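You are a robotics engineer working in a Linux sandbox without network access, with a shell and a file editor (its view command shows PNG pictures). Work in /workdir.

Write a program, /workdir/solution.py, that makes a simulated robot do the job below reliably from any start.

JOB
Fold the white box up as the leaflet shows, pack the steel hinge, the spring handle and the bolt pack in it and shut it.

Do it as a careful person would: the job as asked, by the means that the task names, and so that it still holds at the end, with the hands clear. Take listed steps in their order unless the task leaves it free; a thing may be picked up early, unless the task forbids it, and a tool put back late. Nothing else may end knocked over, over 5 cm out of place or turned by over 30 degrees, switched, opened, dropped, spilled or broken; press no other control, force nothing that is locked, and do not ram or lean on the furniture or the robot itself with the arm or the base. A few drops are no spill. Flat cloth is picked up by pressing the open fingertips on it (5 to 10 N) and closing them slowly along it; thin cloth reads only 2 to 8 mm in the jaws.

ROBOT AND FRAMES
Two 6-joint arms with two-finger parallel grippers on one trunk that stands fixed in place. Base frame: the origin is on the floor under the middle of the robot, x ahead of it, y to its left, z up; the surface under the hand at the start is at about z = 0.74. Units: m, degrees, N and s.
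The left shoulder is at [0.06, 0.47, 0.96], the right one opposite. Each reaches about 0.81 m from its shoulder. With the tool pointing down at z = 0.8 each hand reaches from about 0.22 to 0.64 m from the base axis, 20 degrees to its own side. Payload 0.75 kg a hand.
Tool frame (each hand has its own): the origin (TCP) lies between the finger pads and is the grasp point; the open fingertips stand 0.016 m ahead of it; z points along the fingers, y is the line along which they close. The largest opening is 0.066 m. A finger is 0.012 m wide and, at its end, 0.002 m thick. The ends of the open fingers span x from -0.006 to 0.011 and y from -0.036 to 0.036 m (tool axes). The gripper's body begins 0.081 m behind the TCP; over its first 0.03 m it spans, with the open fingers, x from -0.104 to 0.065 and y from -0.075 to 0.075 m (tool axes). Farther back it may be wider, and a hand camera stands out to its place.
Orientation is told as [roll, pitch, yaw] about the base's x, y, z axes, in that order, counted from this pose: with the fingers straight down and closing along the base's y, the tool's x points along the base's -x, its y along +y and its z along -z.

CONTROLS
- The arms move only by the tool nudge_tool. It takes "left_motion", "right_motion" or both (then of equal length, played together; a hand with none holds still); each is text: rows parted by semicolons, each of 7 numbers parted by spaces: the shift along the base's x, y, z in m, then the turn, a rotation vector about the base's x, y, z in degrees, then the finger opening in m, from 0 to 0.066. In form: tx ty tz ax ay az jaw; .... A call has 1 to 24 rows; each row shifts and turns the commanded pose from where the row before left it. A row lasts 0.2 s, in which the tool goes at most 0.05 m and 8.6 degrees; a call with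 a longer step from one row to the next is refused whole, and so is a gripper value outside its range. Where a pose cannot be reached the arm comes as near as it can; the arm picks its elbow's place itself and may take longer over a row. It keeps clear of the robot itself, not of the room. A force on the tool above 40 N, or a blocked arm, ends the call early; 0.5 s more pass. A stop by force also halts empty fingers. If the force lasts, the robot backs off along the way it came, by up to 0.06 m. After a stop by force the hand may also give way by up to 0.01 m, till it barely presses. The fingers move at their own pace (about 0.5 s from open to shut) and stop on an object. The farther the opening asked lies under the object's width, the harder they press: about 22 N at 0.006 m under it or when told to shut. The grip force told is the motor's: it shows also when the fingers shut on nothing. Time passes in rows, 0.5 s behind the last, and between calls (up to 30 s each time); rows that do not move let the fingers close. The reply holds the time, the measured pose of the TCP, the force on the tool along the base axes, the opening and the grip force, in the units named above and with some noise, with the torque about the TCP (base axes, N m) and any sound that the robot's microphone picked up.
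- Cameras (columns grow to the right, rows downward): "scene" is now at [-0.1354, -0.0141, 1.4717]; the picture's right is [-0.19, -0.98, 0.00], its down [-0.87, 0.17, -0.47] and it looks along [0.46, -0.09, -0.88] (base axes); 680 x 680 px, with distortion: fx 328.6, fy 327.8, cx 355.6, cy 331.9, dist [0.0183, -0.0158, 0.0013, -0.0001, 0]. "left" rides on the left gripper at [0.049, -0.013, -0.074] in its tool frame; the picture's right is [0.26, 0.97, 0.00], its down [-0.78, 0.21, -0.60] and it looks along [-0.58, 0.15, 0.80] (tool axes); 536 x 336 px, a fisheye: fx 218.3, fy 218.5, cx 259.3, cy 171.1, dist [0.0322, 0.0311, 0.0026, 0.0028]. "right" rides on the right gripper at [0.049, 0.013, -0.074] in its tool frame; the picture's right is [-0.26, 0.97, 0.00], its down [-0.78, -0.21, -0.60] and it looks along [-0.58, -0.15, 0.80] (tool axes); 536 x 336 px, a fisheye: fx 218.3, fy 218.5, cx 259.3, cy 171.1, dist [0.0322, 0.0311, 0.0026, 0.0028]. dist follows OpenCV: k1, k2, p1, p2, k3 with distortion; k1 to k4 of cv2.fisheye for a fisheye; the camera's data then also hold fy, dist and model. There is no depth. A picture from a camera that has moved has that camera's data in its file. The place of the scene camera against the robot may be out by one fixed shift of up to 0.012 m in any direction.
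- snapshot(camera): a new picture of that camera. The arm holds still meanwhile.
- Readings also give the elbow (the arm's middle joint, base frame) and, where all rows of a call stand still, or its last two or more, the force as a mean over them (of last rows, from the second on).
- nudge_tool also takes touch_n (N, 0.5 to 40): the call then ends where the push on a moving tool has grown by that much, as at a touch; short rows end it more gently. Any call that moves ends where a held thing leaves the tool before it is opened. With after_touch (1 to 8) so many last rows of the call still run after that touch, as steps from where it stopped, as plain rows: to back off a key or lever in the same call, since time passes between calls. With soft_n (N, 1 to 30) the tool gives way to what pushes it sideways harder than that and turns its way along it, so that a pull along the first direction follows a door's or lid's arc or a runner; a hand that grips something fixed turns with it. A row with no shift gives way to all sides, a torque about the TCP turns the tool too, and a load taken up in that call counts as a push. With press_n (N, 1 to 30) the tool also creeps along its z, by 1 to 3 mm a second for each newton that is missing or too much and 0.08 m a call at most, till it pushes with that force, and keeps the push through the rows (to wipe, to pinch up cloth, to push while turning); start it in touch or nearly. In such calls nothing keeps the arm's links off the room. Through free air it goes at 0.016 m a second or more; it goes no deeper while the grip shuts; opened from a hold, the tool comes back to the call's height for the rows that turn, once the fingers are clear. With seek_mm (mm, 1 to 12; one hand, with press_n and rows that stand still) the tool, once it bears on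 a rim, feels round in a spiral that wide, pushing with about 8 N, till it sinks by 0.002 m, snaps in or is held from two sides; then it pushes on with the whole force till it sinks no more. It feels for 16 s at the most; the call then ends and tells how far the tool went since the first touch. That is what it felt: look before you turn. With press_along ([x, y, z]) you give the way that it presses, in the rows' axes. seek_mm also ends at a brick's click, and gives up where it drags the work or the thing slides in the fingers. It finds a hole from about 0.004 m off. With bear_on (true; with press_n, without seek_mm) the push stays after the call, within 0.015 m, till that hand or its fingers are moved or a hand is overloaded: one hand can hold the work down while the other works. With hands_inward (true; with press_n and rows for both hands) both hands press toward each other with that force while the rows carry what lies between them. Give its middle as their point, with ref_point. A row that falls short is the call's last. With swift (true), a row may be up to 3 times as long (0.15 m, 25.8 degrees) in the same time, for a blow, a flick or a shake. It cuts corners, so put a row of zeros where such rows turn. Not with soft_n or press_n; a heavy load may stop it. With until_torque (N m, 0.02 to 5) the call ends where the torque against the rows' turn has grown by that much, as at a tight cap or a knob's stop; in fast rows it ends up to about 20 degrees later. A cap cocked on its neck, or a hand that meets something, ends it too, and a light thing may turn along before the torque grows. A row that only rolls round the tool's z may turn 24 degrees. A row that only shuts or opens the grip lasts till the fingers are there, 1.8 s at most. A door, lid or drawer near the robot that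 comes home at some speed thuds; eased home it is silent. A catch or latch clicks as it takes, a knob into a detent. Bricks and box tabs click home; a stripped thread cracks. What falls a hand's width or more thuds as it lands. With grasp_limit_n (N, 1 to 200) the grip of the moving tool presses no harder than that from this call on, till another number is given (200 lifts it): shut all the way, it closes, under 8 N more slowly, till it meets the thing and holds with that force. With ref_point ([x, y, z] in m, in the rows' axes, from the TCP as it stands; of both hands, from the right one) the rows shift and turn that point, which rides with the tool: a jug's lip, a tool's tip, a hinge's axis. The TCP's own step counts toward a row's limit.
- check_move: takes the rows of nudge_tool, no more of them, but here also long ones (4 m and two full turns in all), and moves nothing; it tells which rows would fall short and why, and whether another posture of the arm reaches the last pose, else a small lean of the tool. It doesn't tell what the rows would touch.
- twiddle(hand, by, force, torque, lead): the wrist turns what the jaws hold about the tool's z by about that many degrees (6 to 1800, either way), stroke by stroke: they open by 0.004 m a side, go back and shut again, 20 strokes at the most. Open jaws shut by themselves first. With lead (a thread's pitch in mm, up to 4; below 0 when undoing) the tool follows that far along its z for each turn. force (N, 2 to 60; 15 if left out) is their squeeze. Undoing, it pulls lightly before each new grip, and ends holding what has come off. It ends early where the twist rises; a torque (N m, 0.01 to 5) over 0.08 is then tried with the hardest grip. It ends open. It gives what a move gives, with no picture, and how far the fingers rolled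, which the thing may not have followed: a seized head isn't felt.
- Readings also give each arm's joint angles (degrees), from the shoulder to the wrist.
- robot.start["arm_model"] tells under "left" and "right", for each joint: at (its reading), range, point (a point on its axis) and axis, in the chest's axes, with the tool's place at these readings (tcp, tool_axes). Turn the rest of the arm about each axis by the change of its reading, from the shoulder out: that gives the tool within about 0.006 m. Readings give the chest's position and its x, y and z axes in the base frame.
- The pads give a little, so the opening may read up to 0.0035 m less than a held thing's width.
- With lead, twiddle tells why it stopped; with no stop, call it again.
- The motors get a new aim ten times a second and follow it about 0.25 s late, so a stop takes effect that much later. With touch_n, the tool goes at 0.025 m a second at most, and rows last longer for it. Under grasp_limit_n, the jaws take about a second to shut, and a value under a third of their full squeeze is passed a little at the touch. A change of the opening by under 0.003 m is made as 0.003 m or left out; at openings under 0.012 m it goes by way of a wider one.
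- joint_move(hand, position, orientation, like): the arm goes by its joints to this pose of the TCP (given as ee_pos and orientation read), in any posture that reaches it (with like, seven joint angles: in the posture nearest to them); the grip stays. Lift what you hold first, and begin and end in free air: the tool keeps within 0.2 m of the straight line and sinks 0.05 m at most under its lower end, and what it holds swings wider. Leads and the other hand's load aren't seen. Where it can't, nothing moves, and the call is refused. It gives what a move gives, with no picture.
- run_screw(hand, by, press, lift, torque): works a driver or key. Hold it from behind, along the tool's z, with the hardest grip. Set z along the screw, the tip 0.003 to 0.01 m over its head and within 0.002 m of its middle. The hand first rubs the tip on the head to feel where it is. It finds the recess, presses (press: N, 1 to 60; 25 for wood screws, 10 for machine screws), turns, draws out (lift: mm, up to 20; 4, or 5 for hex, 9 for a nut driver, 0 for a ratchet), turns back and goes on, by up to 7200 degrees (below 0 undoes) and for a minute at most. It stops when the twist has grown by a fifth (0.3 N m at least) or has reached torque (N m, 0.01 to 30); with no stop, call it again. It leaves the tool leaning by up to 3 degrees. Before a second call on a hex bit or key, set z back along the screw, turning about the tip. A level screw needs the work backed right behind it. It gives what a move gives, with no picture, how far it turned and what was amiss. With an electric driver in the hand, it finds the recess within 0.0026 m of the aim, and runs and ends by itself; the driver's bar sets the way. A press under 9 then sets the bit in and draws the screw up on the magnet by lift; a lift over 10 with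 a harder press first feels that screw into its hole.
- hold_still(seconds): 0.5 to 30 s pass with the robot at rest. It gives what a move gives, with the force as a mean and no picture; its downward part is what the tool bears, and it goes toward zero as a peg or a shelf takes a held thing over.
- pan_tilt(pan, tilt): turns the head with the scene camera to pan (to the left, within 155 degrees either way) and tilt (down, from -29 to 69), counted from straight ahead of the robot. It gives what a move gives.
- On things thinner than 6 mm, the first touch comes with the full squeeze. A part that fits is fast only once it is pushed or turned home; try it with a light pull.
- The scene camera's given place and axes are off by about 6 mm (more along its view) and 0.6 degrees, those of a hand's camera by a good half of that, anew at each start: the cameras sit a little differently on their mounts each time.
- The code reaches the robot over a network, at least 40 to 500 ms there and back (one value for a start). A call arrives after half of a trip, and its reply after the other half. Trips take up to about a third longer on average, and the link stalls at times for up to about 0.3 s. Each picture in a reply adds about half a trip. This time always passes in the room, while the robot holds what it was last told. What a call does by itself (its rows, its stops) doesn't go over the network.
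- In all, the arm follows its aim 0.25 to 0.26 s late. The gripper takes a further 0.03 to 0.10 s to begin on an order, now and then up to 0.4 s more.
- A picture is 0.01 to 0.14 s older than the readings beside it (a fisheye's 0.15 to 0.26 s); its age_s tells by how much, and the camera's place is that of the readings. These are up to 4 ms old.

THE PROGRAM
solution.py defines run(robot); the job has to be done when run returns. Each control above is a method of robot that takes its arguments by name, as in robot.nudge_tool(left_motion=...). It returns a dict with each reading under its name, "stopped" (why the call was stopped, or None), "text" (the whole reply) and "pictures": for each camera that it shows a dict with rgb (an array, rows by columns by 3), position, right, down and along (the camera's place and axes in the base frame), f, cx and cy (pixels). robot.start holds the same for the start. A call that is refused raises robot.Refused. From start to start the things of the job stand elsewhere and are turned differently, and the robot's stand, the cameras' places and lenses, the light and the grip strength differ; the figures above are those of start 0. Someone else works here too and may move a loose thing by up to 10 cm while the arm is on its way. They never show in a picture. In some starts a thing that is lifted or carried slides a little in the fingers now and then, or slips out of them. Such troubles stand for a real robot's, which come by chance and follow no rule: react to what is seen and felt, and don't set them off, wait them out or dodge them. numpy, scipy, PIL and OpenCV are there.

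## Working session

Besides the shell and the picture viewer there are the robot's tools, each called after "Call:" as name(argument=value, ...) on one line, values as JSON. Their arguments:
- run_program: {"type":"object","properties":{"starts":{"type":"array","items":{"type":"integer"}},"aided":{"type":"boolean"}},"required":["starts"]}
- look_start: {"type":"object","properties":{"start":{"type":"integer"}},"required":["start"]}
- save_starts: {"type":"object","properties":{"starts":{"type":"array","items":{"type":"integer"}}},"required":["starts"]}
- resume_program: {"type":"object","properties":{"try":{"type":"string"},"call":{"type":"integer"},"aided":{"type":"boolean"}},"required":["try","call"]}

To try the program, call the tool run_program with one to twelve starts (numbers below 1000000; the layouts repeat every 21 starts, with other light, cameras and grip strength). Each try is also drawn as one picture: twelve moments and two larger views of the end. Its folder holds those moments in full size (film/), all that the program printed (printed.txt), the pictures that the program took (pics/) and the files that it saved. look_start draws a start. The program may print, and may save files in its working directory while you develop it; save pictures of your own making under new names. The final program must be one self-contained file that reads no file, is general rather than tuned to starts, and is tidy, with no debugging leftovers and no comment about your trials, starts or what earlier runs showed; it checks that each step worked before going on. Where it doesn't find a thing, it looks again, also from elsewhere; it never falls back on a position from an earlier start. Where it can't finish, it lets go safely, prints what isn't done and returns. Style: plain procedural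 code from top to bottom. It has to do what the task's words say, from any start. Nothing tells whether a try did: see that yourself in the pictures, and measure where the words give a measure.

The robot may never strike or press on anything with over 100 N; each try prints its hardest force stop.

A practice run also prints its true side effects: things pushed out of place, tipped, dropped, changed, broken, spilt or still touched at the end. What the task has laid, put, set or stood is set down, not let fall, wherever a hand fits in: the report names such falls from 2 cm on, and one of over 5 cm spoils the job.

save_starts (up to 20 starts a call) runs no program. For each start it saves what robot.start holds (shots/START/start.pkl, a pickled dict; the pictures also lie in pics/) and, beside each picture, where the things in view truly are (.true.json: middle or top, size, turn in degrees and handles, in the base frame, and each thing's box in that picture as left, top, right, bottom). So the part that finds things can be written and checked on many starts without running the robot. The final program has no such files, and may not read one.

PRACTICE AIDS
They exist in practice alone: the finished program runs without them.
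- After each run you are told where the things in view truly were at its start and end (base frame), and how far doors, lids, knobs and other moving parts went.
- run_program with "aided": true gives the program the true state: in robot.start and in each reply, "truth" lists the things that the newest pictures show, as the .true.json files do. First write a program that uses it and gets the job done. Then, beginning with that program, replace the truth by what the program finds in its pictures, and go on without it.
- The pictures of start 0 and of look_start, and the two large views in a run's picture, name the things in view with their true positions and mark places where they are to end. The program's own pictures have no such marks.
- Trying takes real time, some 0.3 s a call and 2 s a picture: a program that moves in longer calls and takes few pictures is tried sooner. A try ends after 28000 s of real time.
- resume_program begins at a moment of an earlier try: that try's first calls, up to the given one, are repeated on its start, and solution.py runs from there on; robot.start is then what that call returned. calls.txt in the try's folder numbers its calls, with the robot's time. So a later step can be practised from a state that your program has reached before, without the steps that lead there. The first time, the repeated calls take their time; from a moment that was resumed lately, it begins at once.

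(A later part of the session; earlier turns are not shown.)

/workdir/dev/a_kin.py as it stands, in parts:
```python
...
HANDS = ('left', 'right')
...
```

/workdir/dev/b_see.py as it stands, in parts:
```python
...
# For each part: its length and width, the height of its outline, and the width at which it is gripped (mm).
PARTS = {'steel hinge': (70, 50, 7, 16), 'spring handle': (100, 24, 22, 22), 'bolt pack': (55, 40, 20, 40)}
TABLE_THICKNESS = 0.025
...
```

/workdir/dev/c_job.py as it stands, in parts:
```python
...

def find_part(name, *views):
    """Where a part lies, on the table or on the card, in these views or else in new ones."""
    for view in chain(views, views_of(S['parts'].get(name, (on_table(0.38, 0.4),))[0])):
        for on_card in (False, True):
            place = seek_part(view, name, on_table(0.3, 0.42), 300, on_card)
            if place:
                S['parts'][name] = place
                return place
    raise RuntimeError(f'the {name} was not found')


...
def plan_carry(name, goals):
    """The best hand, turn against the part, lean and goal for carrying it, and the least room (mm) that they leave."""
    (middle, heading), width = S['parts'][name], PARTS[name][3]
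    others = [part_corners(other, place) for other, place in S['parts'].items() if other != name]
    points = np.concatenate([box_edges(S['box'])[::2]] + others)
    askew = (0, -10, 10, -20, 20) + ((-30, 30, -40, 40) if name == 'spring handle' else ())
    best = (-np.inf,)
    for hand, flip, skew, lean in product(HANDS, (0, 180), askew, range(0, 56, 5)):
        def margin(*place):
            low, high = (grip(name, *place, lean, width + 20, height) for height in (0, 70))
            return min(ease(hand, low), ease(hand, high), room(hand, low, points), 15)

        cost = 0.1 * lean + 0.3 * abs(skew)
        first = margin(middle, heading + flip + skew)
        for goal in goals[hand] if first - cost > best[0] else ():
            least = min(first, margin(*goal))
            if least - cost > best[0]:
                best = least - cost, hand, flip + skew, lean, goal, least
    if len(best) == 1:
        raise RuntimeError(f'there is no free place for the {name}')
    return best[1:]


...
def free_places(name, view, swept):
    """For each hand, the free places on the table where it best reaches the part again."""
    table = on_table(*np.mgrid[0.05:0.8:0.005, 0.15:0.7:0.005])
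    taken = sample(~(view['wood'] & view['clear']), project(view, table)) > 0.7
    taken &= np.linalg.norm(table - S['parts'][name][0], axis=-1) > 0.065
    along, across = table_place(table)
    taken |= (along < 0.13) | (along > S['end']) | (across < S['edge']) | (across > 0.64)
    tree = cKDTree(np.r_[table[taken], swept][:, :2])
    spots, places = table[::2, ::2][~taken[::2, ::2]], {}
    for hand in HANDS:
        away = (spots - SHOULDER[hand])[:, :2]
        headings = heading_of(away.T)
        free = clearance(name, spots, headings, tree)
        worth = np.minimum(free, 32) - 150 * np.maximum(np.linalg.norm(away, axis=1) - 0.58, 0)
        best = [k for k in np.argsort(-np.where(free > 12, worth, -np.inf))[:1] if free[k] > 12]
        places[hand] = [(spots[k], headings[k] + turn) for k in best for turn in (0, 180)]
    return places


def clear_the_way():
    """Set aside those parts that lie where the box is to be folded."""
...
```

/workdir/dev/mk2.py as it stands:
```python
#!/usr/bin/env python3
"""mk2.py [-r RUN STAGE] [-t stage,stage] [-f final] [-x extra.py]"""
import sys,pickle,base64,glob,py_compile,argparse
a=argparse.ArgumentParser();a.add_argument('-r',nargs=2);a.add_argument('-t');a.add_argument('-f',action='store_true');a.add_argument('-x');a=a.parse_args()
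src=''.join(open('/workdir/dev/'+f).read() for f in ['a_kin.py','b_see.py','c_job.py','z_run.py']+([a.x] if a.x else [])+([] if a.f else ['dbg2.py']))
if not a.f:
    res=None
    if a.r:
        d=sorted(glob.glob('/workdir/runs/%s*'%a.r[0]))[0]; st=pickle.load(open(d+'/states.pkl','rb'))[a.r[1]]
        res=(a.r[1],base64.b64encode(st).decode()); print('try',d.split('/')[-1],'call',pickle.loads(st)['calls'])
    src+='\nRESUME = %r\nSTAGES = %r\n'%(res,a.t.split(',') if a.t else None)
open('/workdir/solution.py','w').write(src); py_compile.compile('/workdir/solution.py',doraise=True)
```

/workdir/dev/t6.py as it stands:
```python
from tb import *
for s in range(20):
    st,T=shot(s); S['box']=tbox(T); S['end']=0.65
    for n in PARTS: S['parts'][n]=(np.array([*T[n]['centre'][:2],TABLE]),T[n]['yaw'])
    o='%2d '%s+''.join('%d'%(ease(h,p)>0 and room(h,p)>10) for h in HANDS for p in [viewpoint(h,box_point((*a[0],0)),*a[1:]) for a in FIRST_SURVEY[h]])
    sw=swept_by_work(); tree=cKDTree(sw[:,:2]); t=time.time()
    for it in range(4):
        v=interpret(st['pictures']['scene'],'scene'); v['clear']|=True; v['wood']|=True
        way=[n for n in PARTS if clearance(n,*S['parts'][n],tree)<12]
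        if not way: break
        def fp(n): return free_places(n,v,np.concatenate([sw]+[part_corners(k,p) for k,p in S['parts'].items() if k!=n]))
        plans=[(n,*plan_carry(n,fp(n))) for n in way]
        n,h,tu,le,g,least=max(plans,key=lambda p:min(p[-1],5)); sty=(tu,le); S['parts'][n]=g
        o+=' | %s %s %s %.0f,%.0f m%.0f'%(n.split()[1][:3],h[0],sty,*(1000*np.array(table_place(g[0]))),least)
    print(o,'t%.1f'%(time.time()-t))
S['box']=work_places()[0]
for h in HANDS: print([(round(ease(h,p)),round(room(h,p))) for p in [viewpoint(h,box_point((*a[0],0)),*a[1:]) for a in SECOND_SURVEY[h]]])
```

```bash
cd /workdir/dev; python3 - <<'E'
s=open('c_job.py').read()
s=s.replace("""        worth = np.minimum(free, 32) - 150 * np.maximum(np.linalg.norm(away, axis=1) - 0.58, 0)
        best = [k for k in np.argsort(-np.where(free > 12, worth, -np.inf))[:1] if free[k] > 12]
        places[hand] = [(spots[k], headings[k] + turn) for k in best for turn in (0, 180)]
""","""        worth = np.minimum(free, 32) - 150 * np.maximum(np.linalg.norm(away, axis=1) - 0.58, 0)
        worth[free < 14] = -np.inf
        while worth.max() > -np.inf and len(places[hand]) < 6:
            best = worth.argmax()
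            places[hand] += [(spots[best], headings[best] + turn) for turn in (0, 180)]
            worth[np.linalg.norm(spots - spots[best], axis=1) < 0.045] = -np.inf
""").replace("spots, places = table[::2, ::2][~taken[::2, ::2]], {}","spots, places = table[::2, ::2][~taken[::2, ::2]], {hand: [] for hand in HANDS}")
s=s.replace("""        for goal in goals[hand] if first - cost > best[0] else ():
            least = min(first, margin(*goal))
            if least - cost > best[0]:
                best = least - cost, hand, flip + skew, lean, goal, least
""","""        for rank, goal in enumerate(goals[hand] if first - cost > best[0] else ()):
            least = min(first, margin(*goal))
            if least - cost - rank > best[0]:
                best = least - cost - rank, hand, flip + skew, lean, goal, least
""")
open('c_job.py','w').write(s)
E
time python3 t6.py 2>&1 | cut -c1-220; ./mk2.py
```

```text
 0 11111111 | hin r (180, 25) 330,570 m15 | han r (180, 30) 200,590 m-11 t0.6
 1 11111111 | hin l (0, 10) 570,270 m15 | han r (180, 35) 320,590 m10 t0.6
 2 11111111 | hin l (0, 10) 570,270 m15 | han r (180, 35) 290,550 m5 | pac r (180, 10) 190,580 m15 t1.0
 3 11111111 | hin l (180, 25) 570,270 m15 | han r (180, 20) 280,580 m15 t0.5
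 4 11111111 | hin l (180, 20) 570,270 m15 | han r (180, 20) 310,580 m15 | pac r (180, 20) 320,530 m15 t1.2
 5 11111111 | hin l (20, 20) 570,270 m15 | han r (180, 50) 420,520 m3 t0.6
 6 11111111 | hin l (0, 10) 570,270 m15 | han l (180, 45) 550,400 m5 t0.5
 7 11111111 | hin r (180, 25) 250,570 m12 | han r (180, 40) 380,550 m10 t0.5
 8 11111111 | hin l (20, 25) 570,270 m12 | han r (180, 35) 310,580 m15 t0.6
 9 11111111 | hin r (180, 5) 220,590 m15 | han l (30, 30) 560,280 m15 t0.5
10 11111111 | hin r (180, 5) 250,580 m15 | han r (180, 30) 350,540 m15 | pac r (180, 40) 400,470 m11 t0.9
11 11111111 | hin r (170, 40) 370,580 m14 | han l (140, 40) 560,360 m7 t0.6
12 11111111 | hin r (180, 30) 280,560 m15 | pac r (180, 20) 190,590 m8 | han r (180, 45) 400,530 m9 t1.1
13 11111111 | hin l (0, 10) 570,270 m15 | han r (180, 25) 200,580 m15 t0.5
14 11111111 | hin l (0, 10) 570,270 m15 | han r (180, 30) 230,580 m7 t0.6
15 11111111 | hin l (0, 25) 570,270 m15 | han r (180, 30) 230,580 m7 t0.5
16 11111111 | hin l (0, 10) 570,270 m15 | han l (40, 45) 550,400 m4 t0.5
17 11111111 | hin l (0, 10) 570,270 m15 | han r (170, 40) 360,590 m15 | pac r (180, 40) 390,530 m10 t1.0
18 11111111 | hin l (0, 10) 570,270 m15 | han l (180, 45) 550,400 m7 t0.6
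19 11111111 | hin l (0, 10) 570,270 m15 | han r (190, 45) 390,580 m8 | pac r (170, 45) 410,520 m3 t1.1
[(33, 99), (65, 170), (77, 155), (64, 121), (60, 154), (43, 175)]
[(69, 138), (74, 82), (36, 140), (43, 150), (75, 127), (38, 152)]
real	0m14.747s
user	0m14.722s
sys	0m0.200s
```

```bash
cd /workdir/dev; python3 - <<'E'
s=open('c_job.py').read()
s=s.replace("""    askew = (0, -10, 10, -20, 20) + ((-30, 30, -40, 40) if name == 'spring handle' else ())
""","""    askew = [skew for skew in range(-40, 41, 10) if abs(skew) <= MOST_ASKEW[name]]
""")
s=s.replace("""def find_part(name, *views):""","""# How far off a part's axis (degrees) the fingers may close, and so turn the part into line.
MOST_ASKEW = {'steel hinge': 30, 'spring handle': 40, 'bolt pack': 20}


def find_part(name, *views):""")
open('c_job.py','w').write(s)
s=open('b_see.py').read()
s=s.replace("PARTS = {'steel hinge': (70, 50, 7, 16), 'spring handle': (100, 24, 22, 22), 'bolt pack': (55, 40, 20, 40)}","PARTS = {'spring handle': (100, 24, 22, 22), 'steel hinge': (70, 50, 7, 16), 'bolt pack': (55, 40, 20, 40)}")
open('b_see.py','w').write(s)
E
time python3 t6.py 2>&1 | cut -c1-220; ./mk2.py
```

```text
 0 11111111 | han r (180, 40) 340,580 m8 | hin r (180, 25) 190,590 m14 t0.5
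 1 11111111 | han r (180, 35) 320,590 m10 | hin l (0, 10) 570,270 m15 t0.5
 2 11111111 | han l (140, 30) 560,280 m15 | hin r (180, 30) 260,560 m14 | pac r (180, 35) 370,530 m15 t1.1
 3 11111111 | han r (180, 20) 280,580 m15 | hin l (180, 25) 570,270 m15 t0.5
 4 11111111 | han l (0, 10) 560,280 m15 | hin l (180, 45) 540,400 m8 | pac r (180, 15) 290,570 m15 t1.2
 5 11111111 | hin l (20, 20) 570,270 m15 | han r (180, 50) 420,520 m3 t0.6
 6 11111111 | han l (160, 30) 560,280 m15 | hin r (180, 45) 400,520 m11 t0.6
 7 11111111 | hin r (180, 25) 250,570 m12 | han r (180, 40) 380,550 m10 t0.6
 8 11111111 | han r (180, 35) 310,580 m15 | hin l (30, 20) 570,270 m15 t0.5
 9 11111111 | han l (30, 30) 560,280 m15 | hin r (180, 5) 220,590 m15 t0.7
10 11111111 | han r (180, 30) 250,580 m13 | hin l (0, 10) 570,270 m15 | pac r (180, 35) 330,540 m15 t0.9
11 11111111 | han r (190, 45) 380,580 m8 | hin l (30, 20) 570,270 m15 t0.5
12 11111111 | hin r (180, 30) 280,560 m15 | pac r (180, 20) 190,590 m8 | han r (180, 45) 400,530 m9 t1.1
13 11111111 | han r (180, 25) 200,580 m15 | hin l (0, 10) 570,270 m15 t0.5
14 11111111 | han r (180, 30) 230,580 m7 | hin l (0, 10) 570,270 m15 t0.5
15 11111111 | han r (180, 30) 230,580 m7 | hin l (0, 25) 570,270 m15 t0.6
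16 11111111 | hin l (0, 10) 570,270 m15 | han l (40, 45) 550,400 m4 t0.6
17 11111111 | han r (170, 40) 360,590 m15 | hin l (0, 10) 570,270 m15 | pac r (180, 40) 390,530 m10 t1.1
18 11111111 | han l (180, 30) 560,280 m15 | hin l (180, 45) 540,400 m9 t0.7
19 11111111 | han r (190, 45) 390,580 m8 | hin l (0, 10) 570,270 m15 | pac r (170, 45) 410,520 m3 t1.1
[(33, 99), (65, 170), (77, 155), (64, 121), (60, 154), (43, 175)]
[(69, 138), (74, 82), (36, 140), (43, 150), (75, 127), (38, 152)]
real	0m15.152s
user	0m15.175s
sys	0m0.164s
```

Call:
run_program(starts=[5,9,15], aided=true)

```text
start 5: the program ran to its end; ended at 376 s after 221 calls; force stops 0; side effects: none; picture: runs/053_start5/film.png
truly, at the start (base frame, m): white box middle [0.398, -0.147, 0.742], turned 136.0 degrees; steel hinge middle [0.549, 0.127, 0.749], turned -122.0 degrees; white box inside top [0.397, -0.148, 0.743], turned 136.0 degrees; spring handle middle [0.584, 0.012, 0.752], turned -151.0 degrees; bolt pack middle [0.63, -0.174, 0.75], turned -111.0 degrees; white box left back ear middle [0.404, -0.303, 0.741], turned to 0.0 degrees (shut 90.0, open 0.0); white box left side middle [0.479, -0.226, 0.742], turned to 0.0 degrees (shut 90.0, open 0.0); white box back wall middle [0.322, -0.225, 0.741], turned to 0.0 degrees (shut 90.0, open 0.0); white box left lid wing middle [0.322, -0.372, 0.741], turned to 0.0 degrees (shut 90.0, open 0.0); leaflet middle [0.504, -0.495, 0.873], turned -136.0 degrees; white box lid middle [0.251, -0.298, 0.741], turned to 0.0 degrees (shut 90.0, open 0.0); white box right front ear middle [0.392, 0.009, 0.742], turned to -0.0 degrees (shut 90.0, open 0.0); white box right side middle [0.317, -0.068, 0.742], turned to -0.0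 degrees (shut 90.0, open 0.0); white box left front ear middle [0.554, -0.149, 0.742], turned to -0.0 degrees (shut 90.0, open 0.0); white box right back ear middle [0.242, -0.145, 0.741], turned to 0.0 degrees (shut 90.0, open 0.0); white box front wall middle [0.474, -0.07, 0.742], turned to -0.0 degrees (shut 90.0, open 0.0)
truly, at the end (base frame, m): white box middle [0.389, 0.028, 0.741], turned 150.0 degrees; steel hinge middle [0.597, 0.217, 0.749], turned -25.0 degrees; white box inside top [0.388, 0.026, 0.743], turned 150.0 degrees; spring handle middle [0.665, -0.081, 0.752], turned -145.0 degrees; bolt pack middle [0.63, -0.174, 0.75], turned -111.0 degrees; leaflet middle [0.504, -0.495, 0.873], turned -136.0 degrees; white box right front ear middle [0.346, 0.177, 0.742], turned to 0.0 degrees (shut 90.0, open 0.0); white box lid flap middle [0.234, -0.24, 0.742], turned to 0.0 degrees (shut 90.0, open 0.0); white box left lid wing middle [0.37, -0.209, 0.742], turned to 0.3 degrees (shut 90.0, open 0.0); white box inner wall middle [0.474, 0.173, 0.742], turned to -0.0 degrees (shut 90.0, open 0.0); white box wall top middle [0.459, 0.147, 0.742], turned to -0.0 degrees (shut 90.0, open 0.0); white box right side middle [0.291, 0.085, 0.742], turned to 0.1 degrees (shut 90.0, open 0.0); white box front wall middle [0.444, 0.121, 0.742], turned to 0.0 degrees (shut 90.0, open 0.0); white box lid middle [0.283, -0.155, 0.741], turned to 0.0 degrees (shut 90.0, open 0.0); white box left back ear middle [0.433, -0.122, 0.742], turned to 0.0 degrees (shut 90.0, open 0.0); white box right lid wing middle [0.193, -0.106, 0.742], turned to 0.0 degrees (shut 90.0, open 0.0)
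truly, parts that move: white box left back ear turns from 90 (shut) to 0 (open) degrees: 0 at the start, 0 to 0 on the way, 0 at the end; white box left side turns from 90 (shut) to 0 (open) degrees: 0 at the start, 0 to 0.2 on the way, 0.2 at the end; white box back wall turns from 90 (shut) to 0 (open) degrees: 0 at the start, 0 to 0 on the way, -0 at the end; white box left lid wing turns from 90 (shut) to 0 (open) degrees: 0 at the start, 0 to 0.3 on the way, 0.3 at the end; white box lid turns from 90 (shut) to 0 (open) degrees: 0 at the start, 0 to 0 on the way, 0 at the end; white box right front ear turns from 90 (shut) to 0 (open) degrees: -0 at the start, -0 to -0 on the way, 0 at the end; white box right side turns from 90 (shut) to 0 (open) degrees: -0 at the start, -0 to 0.1 on the way, 0.1 at the end; white box left front ear turns from 90 (shut) to 0 (open) degrees: -0 at the start, -0 to 0.1 on the way, 0.1 at the end
== first_survey 2 t2
  4 look s err -8.2,6.7,-0.3  | s177 n385 a46 
  5 look s err -8.2,6.7,-0.3  | s177 n385 a46 
 32 look s err -8.3,6.7,-0.3  | s177 n385 a46 
    cal views [7] L -0.2,-0.1,0.2,0.2,2.0,-0.6,-0.0,0.0,0.9,-0.3,-0.0,0.1,-0.0,-0.0,6.8,2.5 R -0.4,-0.0,0.0,2.1,1.1,-1.4,0.0,0.0,-1.1,-0.1,0.1,-0.1,-0.1,0.0,-0.5,-3.6
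== clear_the_way 34 t47
 35 look s err -1.8,-6.1,-0.4  | s177 n385 a46 
 46 carry steel hinge left (190, 20) to 570,260 was off 10,-2
 47 look s err -1.8,-6.0,-0.4  | s177 n385 a46 
 58 carry spring handle right (0, 50) to 420,520 was off 0,-10
 59 look s err -1.4,-5.8,-0.6  | s173 n385 a46 
== tow 59 t91
 60 look s err -1.4,-5.9,-0.6  | s173 n385 a46 
 70 look s err -2.7,-6.5,-0.2  | s279 n280 a66 
 80 look s err -2.9,-6.3,-0.1  | s291 n264 a67 
 90 look s err -2.7,-5.8,0.2  | s292 n262 a66 
100 look s err -2.8,-6.1,0.3  | s293 n263 a65 
It did not yet work to tow.
114 look s err -2.9,-6.1,0.3  | s292 n262 a64 
124 look s err -2.6,-6.1,0.0  | s292 n260 a64 
134 look s err -2.7,-6.0,-0.1  | s295 n260 a63 
144 look s err -2.6,-5.6,0.1  | s295 n258 a62 
154 look s err -2.6,-5.8,0.2  | s294 n257 a61 
It did not yet work to tow.
168 look s err -2.9,-6.0,-0.5  | s296 n256 a61 
178 look s err -2.5,-5.5,-0.3  | s295 n255 a60 
== second_survey 178 t310
179 look s err -2.5,-5.5,-0.3  | s295 n255 a60 
219 look s err -2.6,-5.5,-0.4  | s295 n255 a60 
    cal views [7, 13] L -0.1,0.7,-0.2,-0.1,2.1,-0.1,-0.0,-0.1,0.2,-0.3,-0.2,-0.0,-0.1,-0.3,6.6,2.5 R -0.7,-0.0,0.1,2.1,1.3,-1.8,0.0,-0.1,-0.1,-0.1,0.2,-0.2,-0.1,0.1,-0.6,-3.6

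start 9: the program ran to its end; ended at 221 s after 136 calls; force stops 1, the hardest at 40 N; side effects: none; picture: runs/053_start9/film.png
truly, at the start (base frame, m): white box middle [0.313, -0.263, 0.741], turned 102.0 degrees; steel hinge middle [0.38, 0.017, 0.749], turned -171.0 degrees; white box inside top [0.311, -0.264, 0.743], turned 102.0 degrees; spring handle middle [0.527, 0.024, 0.752], turned -106.0 degrees; bolt pack middle [0.591, -0.184, 0.75], turned -148.0 degrees; white box right side middle [0.289, -0.153, 0.741], turned to -0.0 degrees (shut 90.0, open 0.0); white box right front ear middle [0.395, -0.131, 0.741], turned to -0.0 degrees (shut 90.0, open 0.0); white box right back ear middle [0.184, -0.175, 0.741], turned to 0.0 degrees (shut 90.0, open 0.0); white box left side middle [0.336, -0.374, 0.741], turned to -0.0 degrees (shut 90.0, open 0.0); white box front wall middle [0.419, -0.241, 0.741], turned to -0.0 degrees (shut 90.0, open 0.0); white box back wall middle [0.207, -0.286, 0.741], turned to -0.0 degrees (shut 90.0, open 0.0); white box wall top middle [0.448, -0.235, 0.741], turned to -0.0 degrees (shut 90.0, open 0.0); white box left back ear middle [0.23, -0.396, 0.741], turned to 0.0 degrees (shut 90.0, open 0.0); white box left front ear middle [0.441, -0.352, 0.741], turned to -0.0 degrees (shut 90.0, open 0.0); white box inner wall middle [0.477, -0.229, 0.741], turned to -0.0 degrees (shut 90.0, open 0.0); leaflet middle [0.511, -0.546, 0.873], turned -132.0 degrees
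truly, at the end (base frame, m): white box middle [0.388, 0.03, 0.741], turned 148.0 degrees; steel hinge middle [0.593, 0.221, 0.749], turned 155.0 degrees; white box inside top [0.387, 0.029, 0.743], turned 148.0 degrees; spring handle middle [0.657, -0.088, 0.752], turned -147.0 degrees; bolt pack middle [0.597, -0.178, 0.75], turned -162.0 degrees; white box right front ear middle [0.349, 0.181, 0.742], turned to 0.1 degrees (shut 90.0, open 0.0); white box lid flap middle [0.223, -0.232, 0.742], turned to 0.0 degrees (shut 90.0, open 0.0); leaflet middle [0.511, -0.546, 0.873], turned -132.0 degrees; white box left lid wing middle [0.36, -0.206, 0.742], turned to 0.1 degrees (shut 90.0, open 0.0); white box right side middle [0.292, 0.09, 0.742], turned to 0.1 degrees (shut 90.0, open 0.0); white box inner wall middle [0.477, 0.172, 0.742], turned to -0.0 degrees (shut 90.0, open 0.0); white box wall top middle [0.461, 0.147, 0.742], turned to 0.0 degrees (shut 90.0, open 0.0); white box front wall middle [0.445, 0.122, 0.742], turned to 0.0 degrees (shut 90.0, open 0.0); white box lid middle [0.275, -0.149, 0.742], turned to -0.0 degrees (shut 90.0, open 0.0); white box left back ear middle [0.426, -0.121, 0.742], turned to 0.0 degrees (shut 90.0, open 0.0); white box right lid wing middle [0.187, -0.097, 0.742], turned to 0.1 degrees (shut 90.0, open 0.0)
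truly, parts that move: white box right side turns from 90 (shut) to 0 (open) degrees: -0 at the start, -0 to 0.1 on the way, 0.1 at the end; white box right front ear turns from 90 (shut) to 0 (open) degrees: -0 at the start, -0 to 0.1 on the way, 0.1 at the end; white box right back ear turns from 90 (shut) to 0 (open) degrees: 0 at the start, 0 to 0.1 on the way, 0.1 at the end; white box left side turns from 90 (shut) to 0 (open) degrees: -0 at the start, -0 to 0.1 on the way, 0.1 at the end; white box front wall turns from 90 (shut) to 0 (open) degrees: -0 at the start, -0 to 0.1 on the way, 0 at the end; white box back wall turns from 90 (shut) to 0 (open) degrees: -0 at the start, -0.2 to -0 on the way, 0 at the end; white box wall top turns from 90 (shut) to 0 (open) degrees: -0 at the start, -0 to -0 on the way, 0 at the end; white box left back ear turns from 90 (shut) to 0 (open) degrees: 0 at the start, 0 to 0 on the way, 0 at the end
== first_survey 2 t2
  4 look s err -3.3,14.1,0.5  | s35 n407 a12 
  5 look s err -3.2,14.2,0.4  | s35 n407 a12 
 32 look s err -3.2,14.1,0.4  | s35 n407 a12 
    cal views [9] L -0.5,0.2,-0.9,3.1,0.4,-0.6,0.0,-0.1,-0.4,-0.3,0.4,-0.0,-0.1,1.1,1.8,0.4 R -0.0,-0.2,0.3,-1.8,0.7,0.6,0.0,0.0,0.1,-0.4,0.2,0.1,0.0,2.5,1.1,-1.6
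== clear_the_way 34 t48
 35 look s err -5.8,2.5,-0.4  | s35 n407 a12 
 46 carry spring handle right (0, 45) to 400,530 was off -1,4
 47 look s err -5.8,2.5,-0.4  | s35 n407 a12 
 58 carry steel hinge left (0, 10) to 570,270 was off -1,9
 59 look s err -5.8,2.6,-0.4  | s35 n407 a12 
== tow 59 t90
 60 look s err -5.8,2.5,-0.4  | s35 n407 a12 
   !! 64 ['stopped in row 10 (right hand): the force on the tool passed its limit at 40 N (the readings are from after the stop); the commanded pose is now the measured on']
Trouble while trying to tow: stopped in row 10 (right hand): the force on the tool passed its limit at 40 N (the readings are from after the stop); the commanded pose is now the measured one
 72 look s err -4.9,2.6,-0.0  | s75 n395 a19 
 83 look s err -4.2,2.2,-0.3  | s276 n279 a57 
 93 look s err -4.2,2.3,-0.6  | s296 n253 a58 
== second_survey 93 t156
 94 look s err -4.3,2.3,-0.6  | s296 n253 a58 
134 look s err -4.3,2.3,-0.6  | s296 n253 a58 
    cal views [9, 13] L -0.6,0.8,-1.0,3.1,0.4,-0.7,-0.1,-0.0,0.1,-0.3,0.5,0.0,-0.0,1.2,1.9,0.6 R 0.2,0.2,0.4,-1.8,0.7,0.8,0.0,-0.2,0.1,0.0,0.4,0.1,0.0,2.6,1.3,-1.4

start 15: the program ran to its end; ended at 228 s after 143 calls; force stops 0; side effects: none; picture: runs/053_start15/film.png
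truly, at the start (base frame, m): white box middle [0.365, -0.189, 0.741], turned 171.0 degrees; steel hinge middle [0.476, 0.032, 0.749], turned -109.0 degrees; white box inside top [0.365, -0.191, 0.743], turned 171.0 degrees; spring handle middle [0.551, -0.003, 0.752], turned -130.0 degrees; bolt pack middle [0.621, -0.157, 0.75], turned -126.0 degrees; white box left back ear middle [0.461, -0.313, 0.741], turned to 0.0 degrees (shut 90.0, open 0.0); leaflet middle [0.511, -0.545, 0.873], turned -130.0 degrees; white box left lid wing middle [0.434, -0.417, 0.741], turned to 0.0 degrees (shut 90.0, open 0.0); white box inner wall middle [0.391, -0.024, 0.741], turned to -0.0 degrees (shut 90.0, open 0.0); white box wall top middle [0.387, -0.053, 0.741], turned to -0.0 degrees (shut 90.0, open 0.0); white box back wall middle [0.349, -0.296, 0.741], turned to -0.0 degrees (shut 90.0, open 0.0); white box left side middle [0.477, -0.207, 0.741], turned to -0.0 degrees (shut 90.0, open 0.0); white box lid middle [0.333, -0.398, 0.741], turned to 0.0 degrees (shut 90.0, open 0.0); white box right front ear middle [0.27, -0.066, 0.741], turned to -0.0 degrees (shut 90.0, open 0.0); white box front wall middle [0.382, -0.082, 0.741], turned to -0.0 degrees (shut 90.0, open 0.0); white box lid flap middle [0.318, -0.495, 0.741], turned to 0.0 degrees (shut 90.0, open 0.0)
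truly, at the end (base frame, m): white box middle [0.385, 0.023, 0.741], turned 150.0 degrees; steel hinge middle [0.593, 0.207, 0.749], turned -26.0 degrees; white box inside top [0.384, 0.021, 0.743], turned 150.0 degrees; spring handle middle [0.573, -0.247, 0.752], turned -157.0 degrees; bolt pack middle [0.621, -0.157, 0.75], turned -126.0 degrees; white box right front ear middle [0.342, 0.173, 0.742], turned to 0.0 degrees (shut 90.0, open 0.0); white box lid flap middle [0.228, -0.244, 0.742], turned to 0.0 degrees (shut 90.0, open 0.0); leaflet middle [0.511, -0.545, 0.873], turned -130.0 degrees; white box left lid wing middle [0.365, -0.214, 0.742], turned to 0.1 degrees (shut 90.0, open 0.0); white box inner wall middle [0.47, 0.167, 0.742], turned to 0.0 degrees (shut 90.0, open 0.0); white box right side middle [0.288, 0.08, 0.742], turned to 0.0 degrees (shut 90.0, open 0.0); white box wall top middle [0.455, 0.142, 0.742], turned to 0.0 degrees (shut 90.0, open 0.0); white box front wall middle [0.44, 0.116, 0.742], turned to 0.0 degrees (shut 90.0, open 0.0); white box lid middle [0.278, -0.159, 0.741], turned to -0.0 degrees (shut 90.0, open 0.0); white box right lid wing middle [0.188, -0.11, 0.742], turned to 0.1 degrees (shut 90.0, open 0.0); white box left back ear middle [0.428, -0.127, 0.742], turned to 0.2 degrees (shut 90.0, open 0.0)
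truly, parts that move: white box left back ear turns from 90 (shut) to 0 (open) degrees: 0 at the start, 0 to 0.2 on the way, 0.2 at the end; white box left lid wing turns from 90 (shut) to 0 (open) degrees: 0 at the start, 0 to 0.1 on the way, 0.1 at the end; white box inner wall turns from 90 (shut) to 0 (open) degrees: -0 at the start, -0 to -0 on the way, 0 at the end; white box wall top turns from 90 (shut) to 0 (open) degrees: -0 at the start, -0 to -0 on the way, 0 at the end; white box back wall turns from 90 (shut) to 0 (open) degrees: -0 at the start, -0 to -0 on the way, 0 at the end; white box left side turns from 90 (shut) to 0 (open) degrees: -0 at the start, -0 to 0.2 on the way, 0.2 at the end; white box lid turns from 90 (shut) to 0 (open) degrees: 0 at the start, 0 to 0 on the way, -0 at the end; white box right front ear turns from 90 (shut) to 0 (open) degrees: -0 at the start, -0 to 0.1 on the way, 0 at the end
== first_survey 2 t2
  4 look s err -1.2,1.9,-0.2  | s124 n392 a81 
  5 look s err -1.3,2.0,-0.2  | s124 n392 a81 
 32 look s err -1.2,1.9,-0.2  | s124 n392 a81 
    cal views [9] L 0.3,0.1,-0.2,-2.2,-0.7,-1.4,0.0,0.0,0.2,0.3,0.2,-0.4,-0.1,-2.3,0.8,1.5 R 0.4,0.5,-0.6,0.7,-1.5,-1.6,-0.0,-0.0,-0.7,-0.1,0.1,-0.1,0.1,4.4,0.6,0.2
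== clear_the_way 34 t44
 35 look s err 7.2,0.4,0.3  | s124 n392 a81 
 46 carry steel hinge left (180, 20) to 570,270 was off -1,-5
 47 look s err 7.1,0.5,0.3  | s124 n392 a81 
 58 carry spring handle right (0, 30) to 240,580 was off -7,-7
 59 look s err 7.2,0.4,0.3  | s124 n392 a81 
== tow 59 t88
 60 look s err 7.2,0.4,0.3  | s124 n392 a81 
 70 look s err 6.6,-0.6,0.3  | s262 n273 a60 
 80 look s err 5.3,-0.4,0.5  | s283 n257 a61 
 90 look s err 5.6,-0.7,0.4  | s286 n258 a60 
100 look s err 5.9,-0.2,-0.4  | s288 n256 a60 
== second_survey 100 t164
101 look s err 6.0,-0.2,-0.4  | s288 n256 a60 
141 look s err 6.0,-0.2,-0.4  | s288 n256 a60 
    cal views [9, 13] L 0.3,0.2,-0.2,-2.1,-0.7,-1.3,0.0,0.1,-0.2,-0.0,0.2,-0.4,0.0,-2.2,0.9,1.6 R 0.4,0.5,-0.2,0.8,-1.5,-1.8,-0.0,-0.1,0.1,-0.1,0.2,-0.2,0.0,4.6,0.5,0.3
```

```bash
cd /workdir/runs/053_start9; grep -A22 "== tow" trace.txt | cut -c1-170; cd ../053_start5;  grep -A19 "== tow" trace.txt | cut -c1-170; ls ../053_start9/film
```

```text
## == tow 59 t90
##  60 look s err -5.8,2.5,-0.4  | s35 n407 a12 
 61   s35 n407 a12  | r 77,-51,42 e 0,-0,-1 F -5,-1,2 j30
 62   s35 n407 a12  | r 76,-50,7 e -1,0,-2 F 1,0,2 j30
 63   s45 n413 a13  | r 100,-49,6 e -1,1,-2 F -7,-2,6 j30
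##    !! 64 ['stopped in row 10 (right hand): the force on the tool passed its limit at 40 N (the readings are from after the stop); the commanded pose is now the measure
## Trouble while trying to tow: stopped in row 10 (right hand): the force on the tool passed its limit at 40 N (the readings are from after the stop); the commanded pose 
 66   s78 n396 a19  | l 191,235,223 e 0,-2,3 F 0,-0,2 j66
 67   s75 n395 a19  | r -163,-200,5 e 2,-2,2 F -3,1,0 j45
 68   s75 n395 a19  | r -171,-194,68 e 2,-2,5 F 5,-2,-3 j45
 69   s75 n395 a19  | r -171,-193,110 e 2,-1,6 F -0,-1,-4 j45
 71   s75 n395 a19  | r -368,-183,243 e -1,2,3 F 3,-2,1 j66
##  72 look s err -4.9,2.6,-0.0  | s75 n395 a19 
 73   s75 n395 a19  | r 76,-51,41 e -1,-1,-2 F -5,-1,1 j30
 74   s75 n395 a19  | r 76,-50,7 e -1,0,-2 F 2,0,2 j30
 75   s92 n400 a20  | r 99,-47,6 e -1,3,-2 F -8,-0,6 j30
 77   s277 n283 a56  | r 92,-47,10 e 1,-8,-2 F -11,-2,6 j30
 78   s278 n278 a57  | r 93,-41,11 e 2,-8,-2 F 4,-2,4 j30
 79   s279 n278 a57  | r 94,-40,10 e 3,-1,-3 F -12,0,11 j30
 80   s276 n279 a57  | r 78,-40,38 e -2,-1,-19 F 12,-0,-4 j30
 82   s276 n279 a57  | r -368,-183,244 e 0,2,4 F 4,-2,1 j66
##  83 look s err -4.2,2.2,-0.3  | s276 n279 a57 
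 84   s276 n279 a57  | r 73,-47,43 e -2,3,-4 F -9,1,2 j30
## == tow 59 t91
##  60 look s err -1.4,-5.9,-0.6  | s173 n385 a46 
 61   s173 n385 a46  | r 74,-50,41 e -3,0,-3 F -5,0,2 j30
 62   s174 n386 a46  | r 74,-50,5 e -3,-0,-3 F -2,0,6 j30
 63   s194 n387 a46  | r 100,-52,5 e -1,-2,-3 F -9,1,7 j30
 64   s283 n286 a65  | r 93,-52,10 e 2,-13,-2 F -4,-1,6 j30
 65   s282 n282 a65  | r 92,-48,10 e 2,-19,-3 F 10,-3,3 j29
 66   s285 n279 a66  | r 95,-43,10 e 4,-4,-3 F -11,-1,13 j30
 67   s279 n280 a66  | r 76,-42,33 e -5,-3,-25 F 10,1,-4 j30
 69   s279 n280 a66  | r -369,-192,242 e 0,3,2 F 3,-1,0 j66
##  70 look s err -2.7,-6.5,-0.2  | s279 n280 a66 
 71   s279 n280 a66  | r 71,-49,41 e -4,1,-6 F -7,2,2 j30
 72   s279 n279 a66  | r 73,-48,10 e -2,2,-3 F -8,2,4 j30
 73   s303 n276 a66  | r 98,-54,9 e -1,-4,-3 F -11,4,8 j30
 74   s301 n274 a66  | r 99,-61,10 e 8,-21,-3 F 10,-3,6 j29
 75   s296 n267 a67  | r 93,-52,10 e 8,-29,-3 F 7,-4,9 j29
 76   s297 n264 a67  | r 95,-49,10 e 4,-10,-3 F -6,-1,9 j29
 77   s291 n264 a67  | r 75,-40,36 e -6,-1,-21 F 10,0,-4 j30
 79   s291 n264 a67  | r -369,-191,243 e -0,3,3 F 3,-1,1 j66
##  80 look s err -2.9,-6.3,-0.1  | s291 n264 a67 
00_0s.png
01_10s.png
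02_41s.png
03_55s.png
04_76s.png
05_90s.png
06_107s.png
07_127s.png
08_151s.png
09_167s.png
10_206s.png
11_221s.png
```

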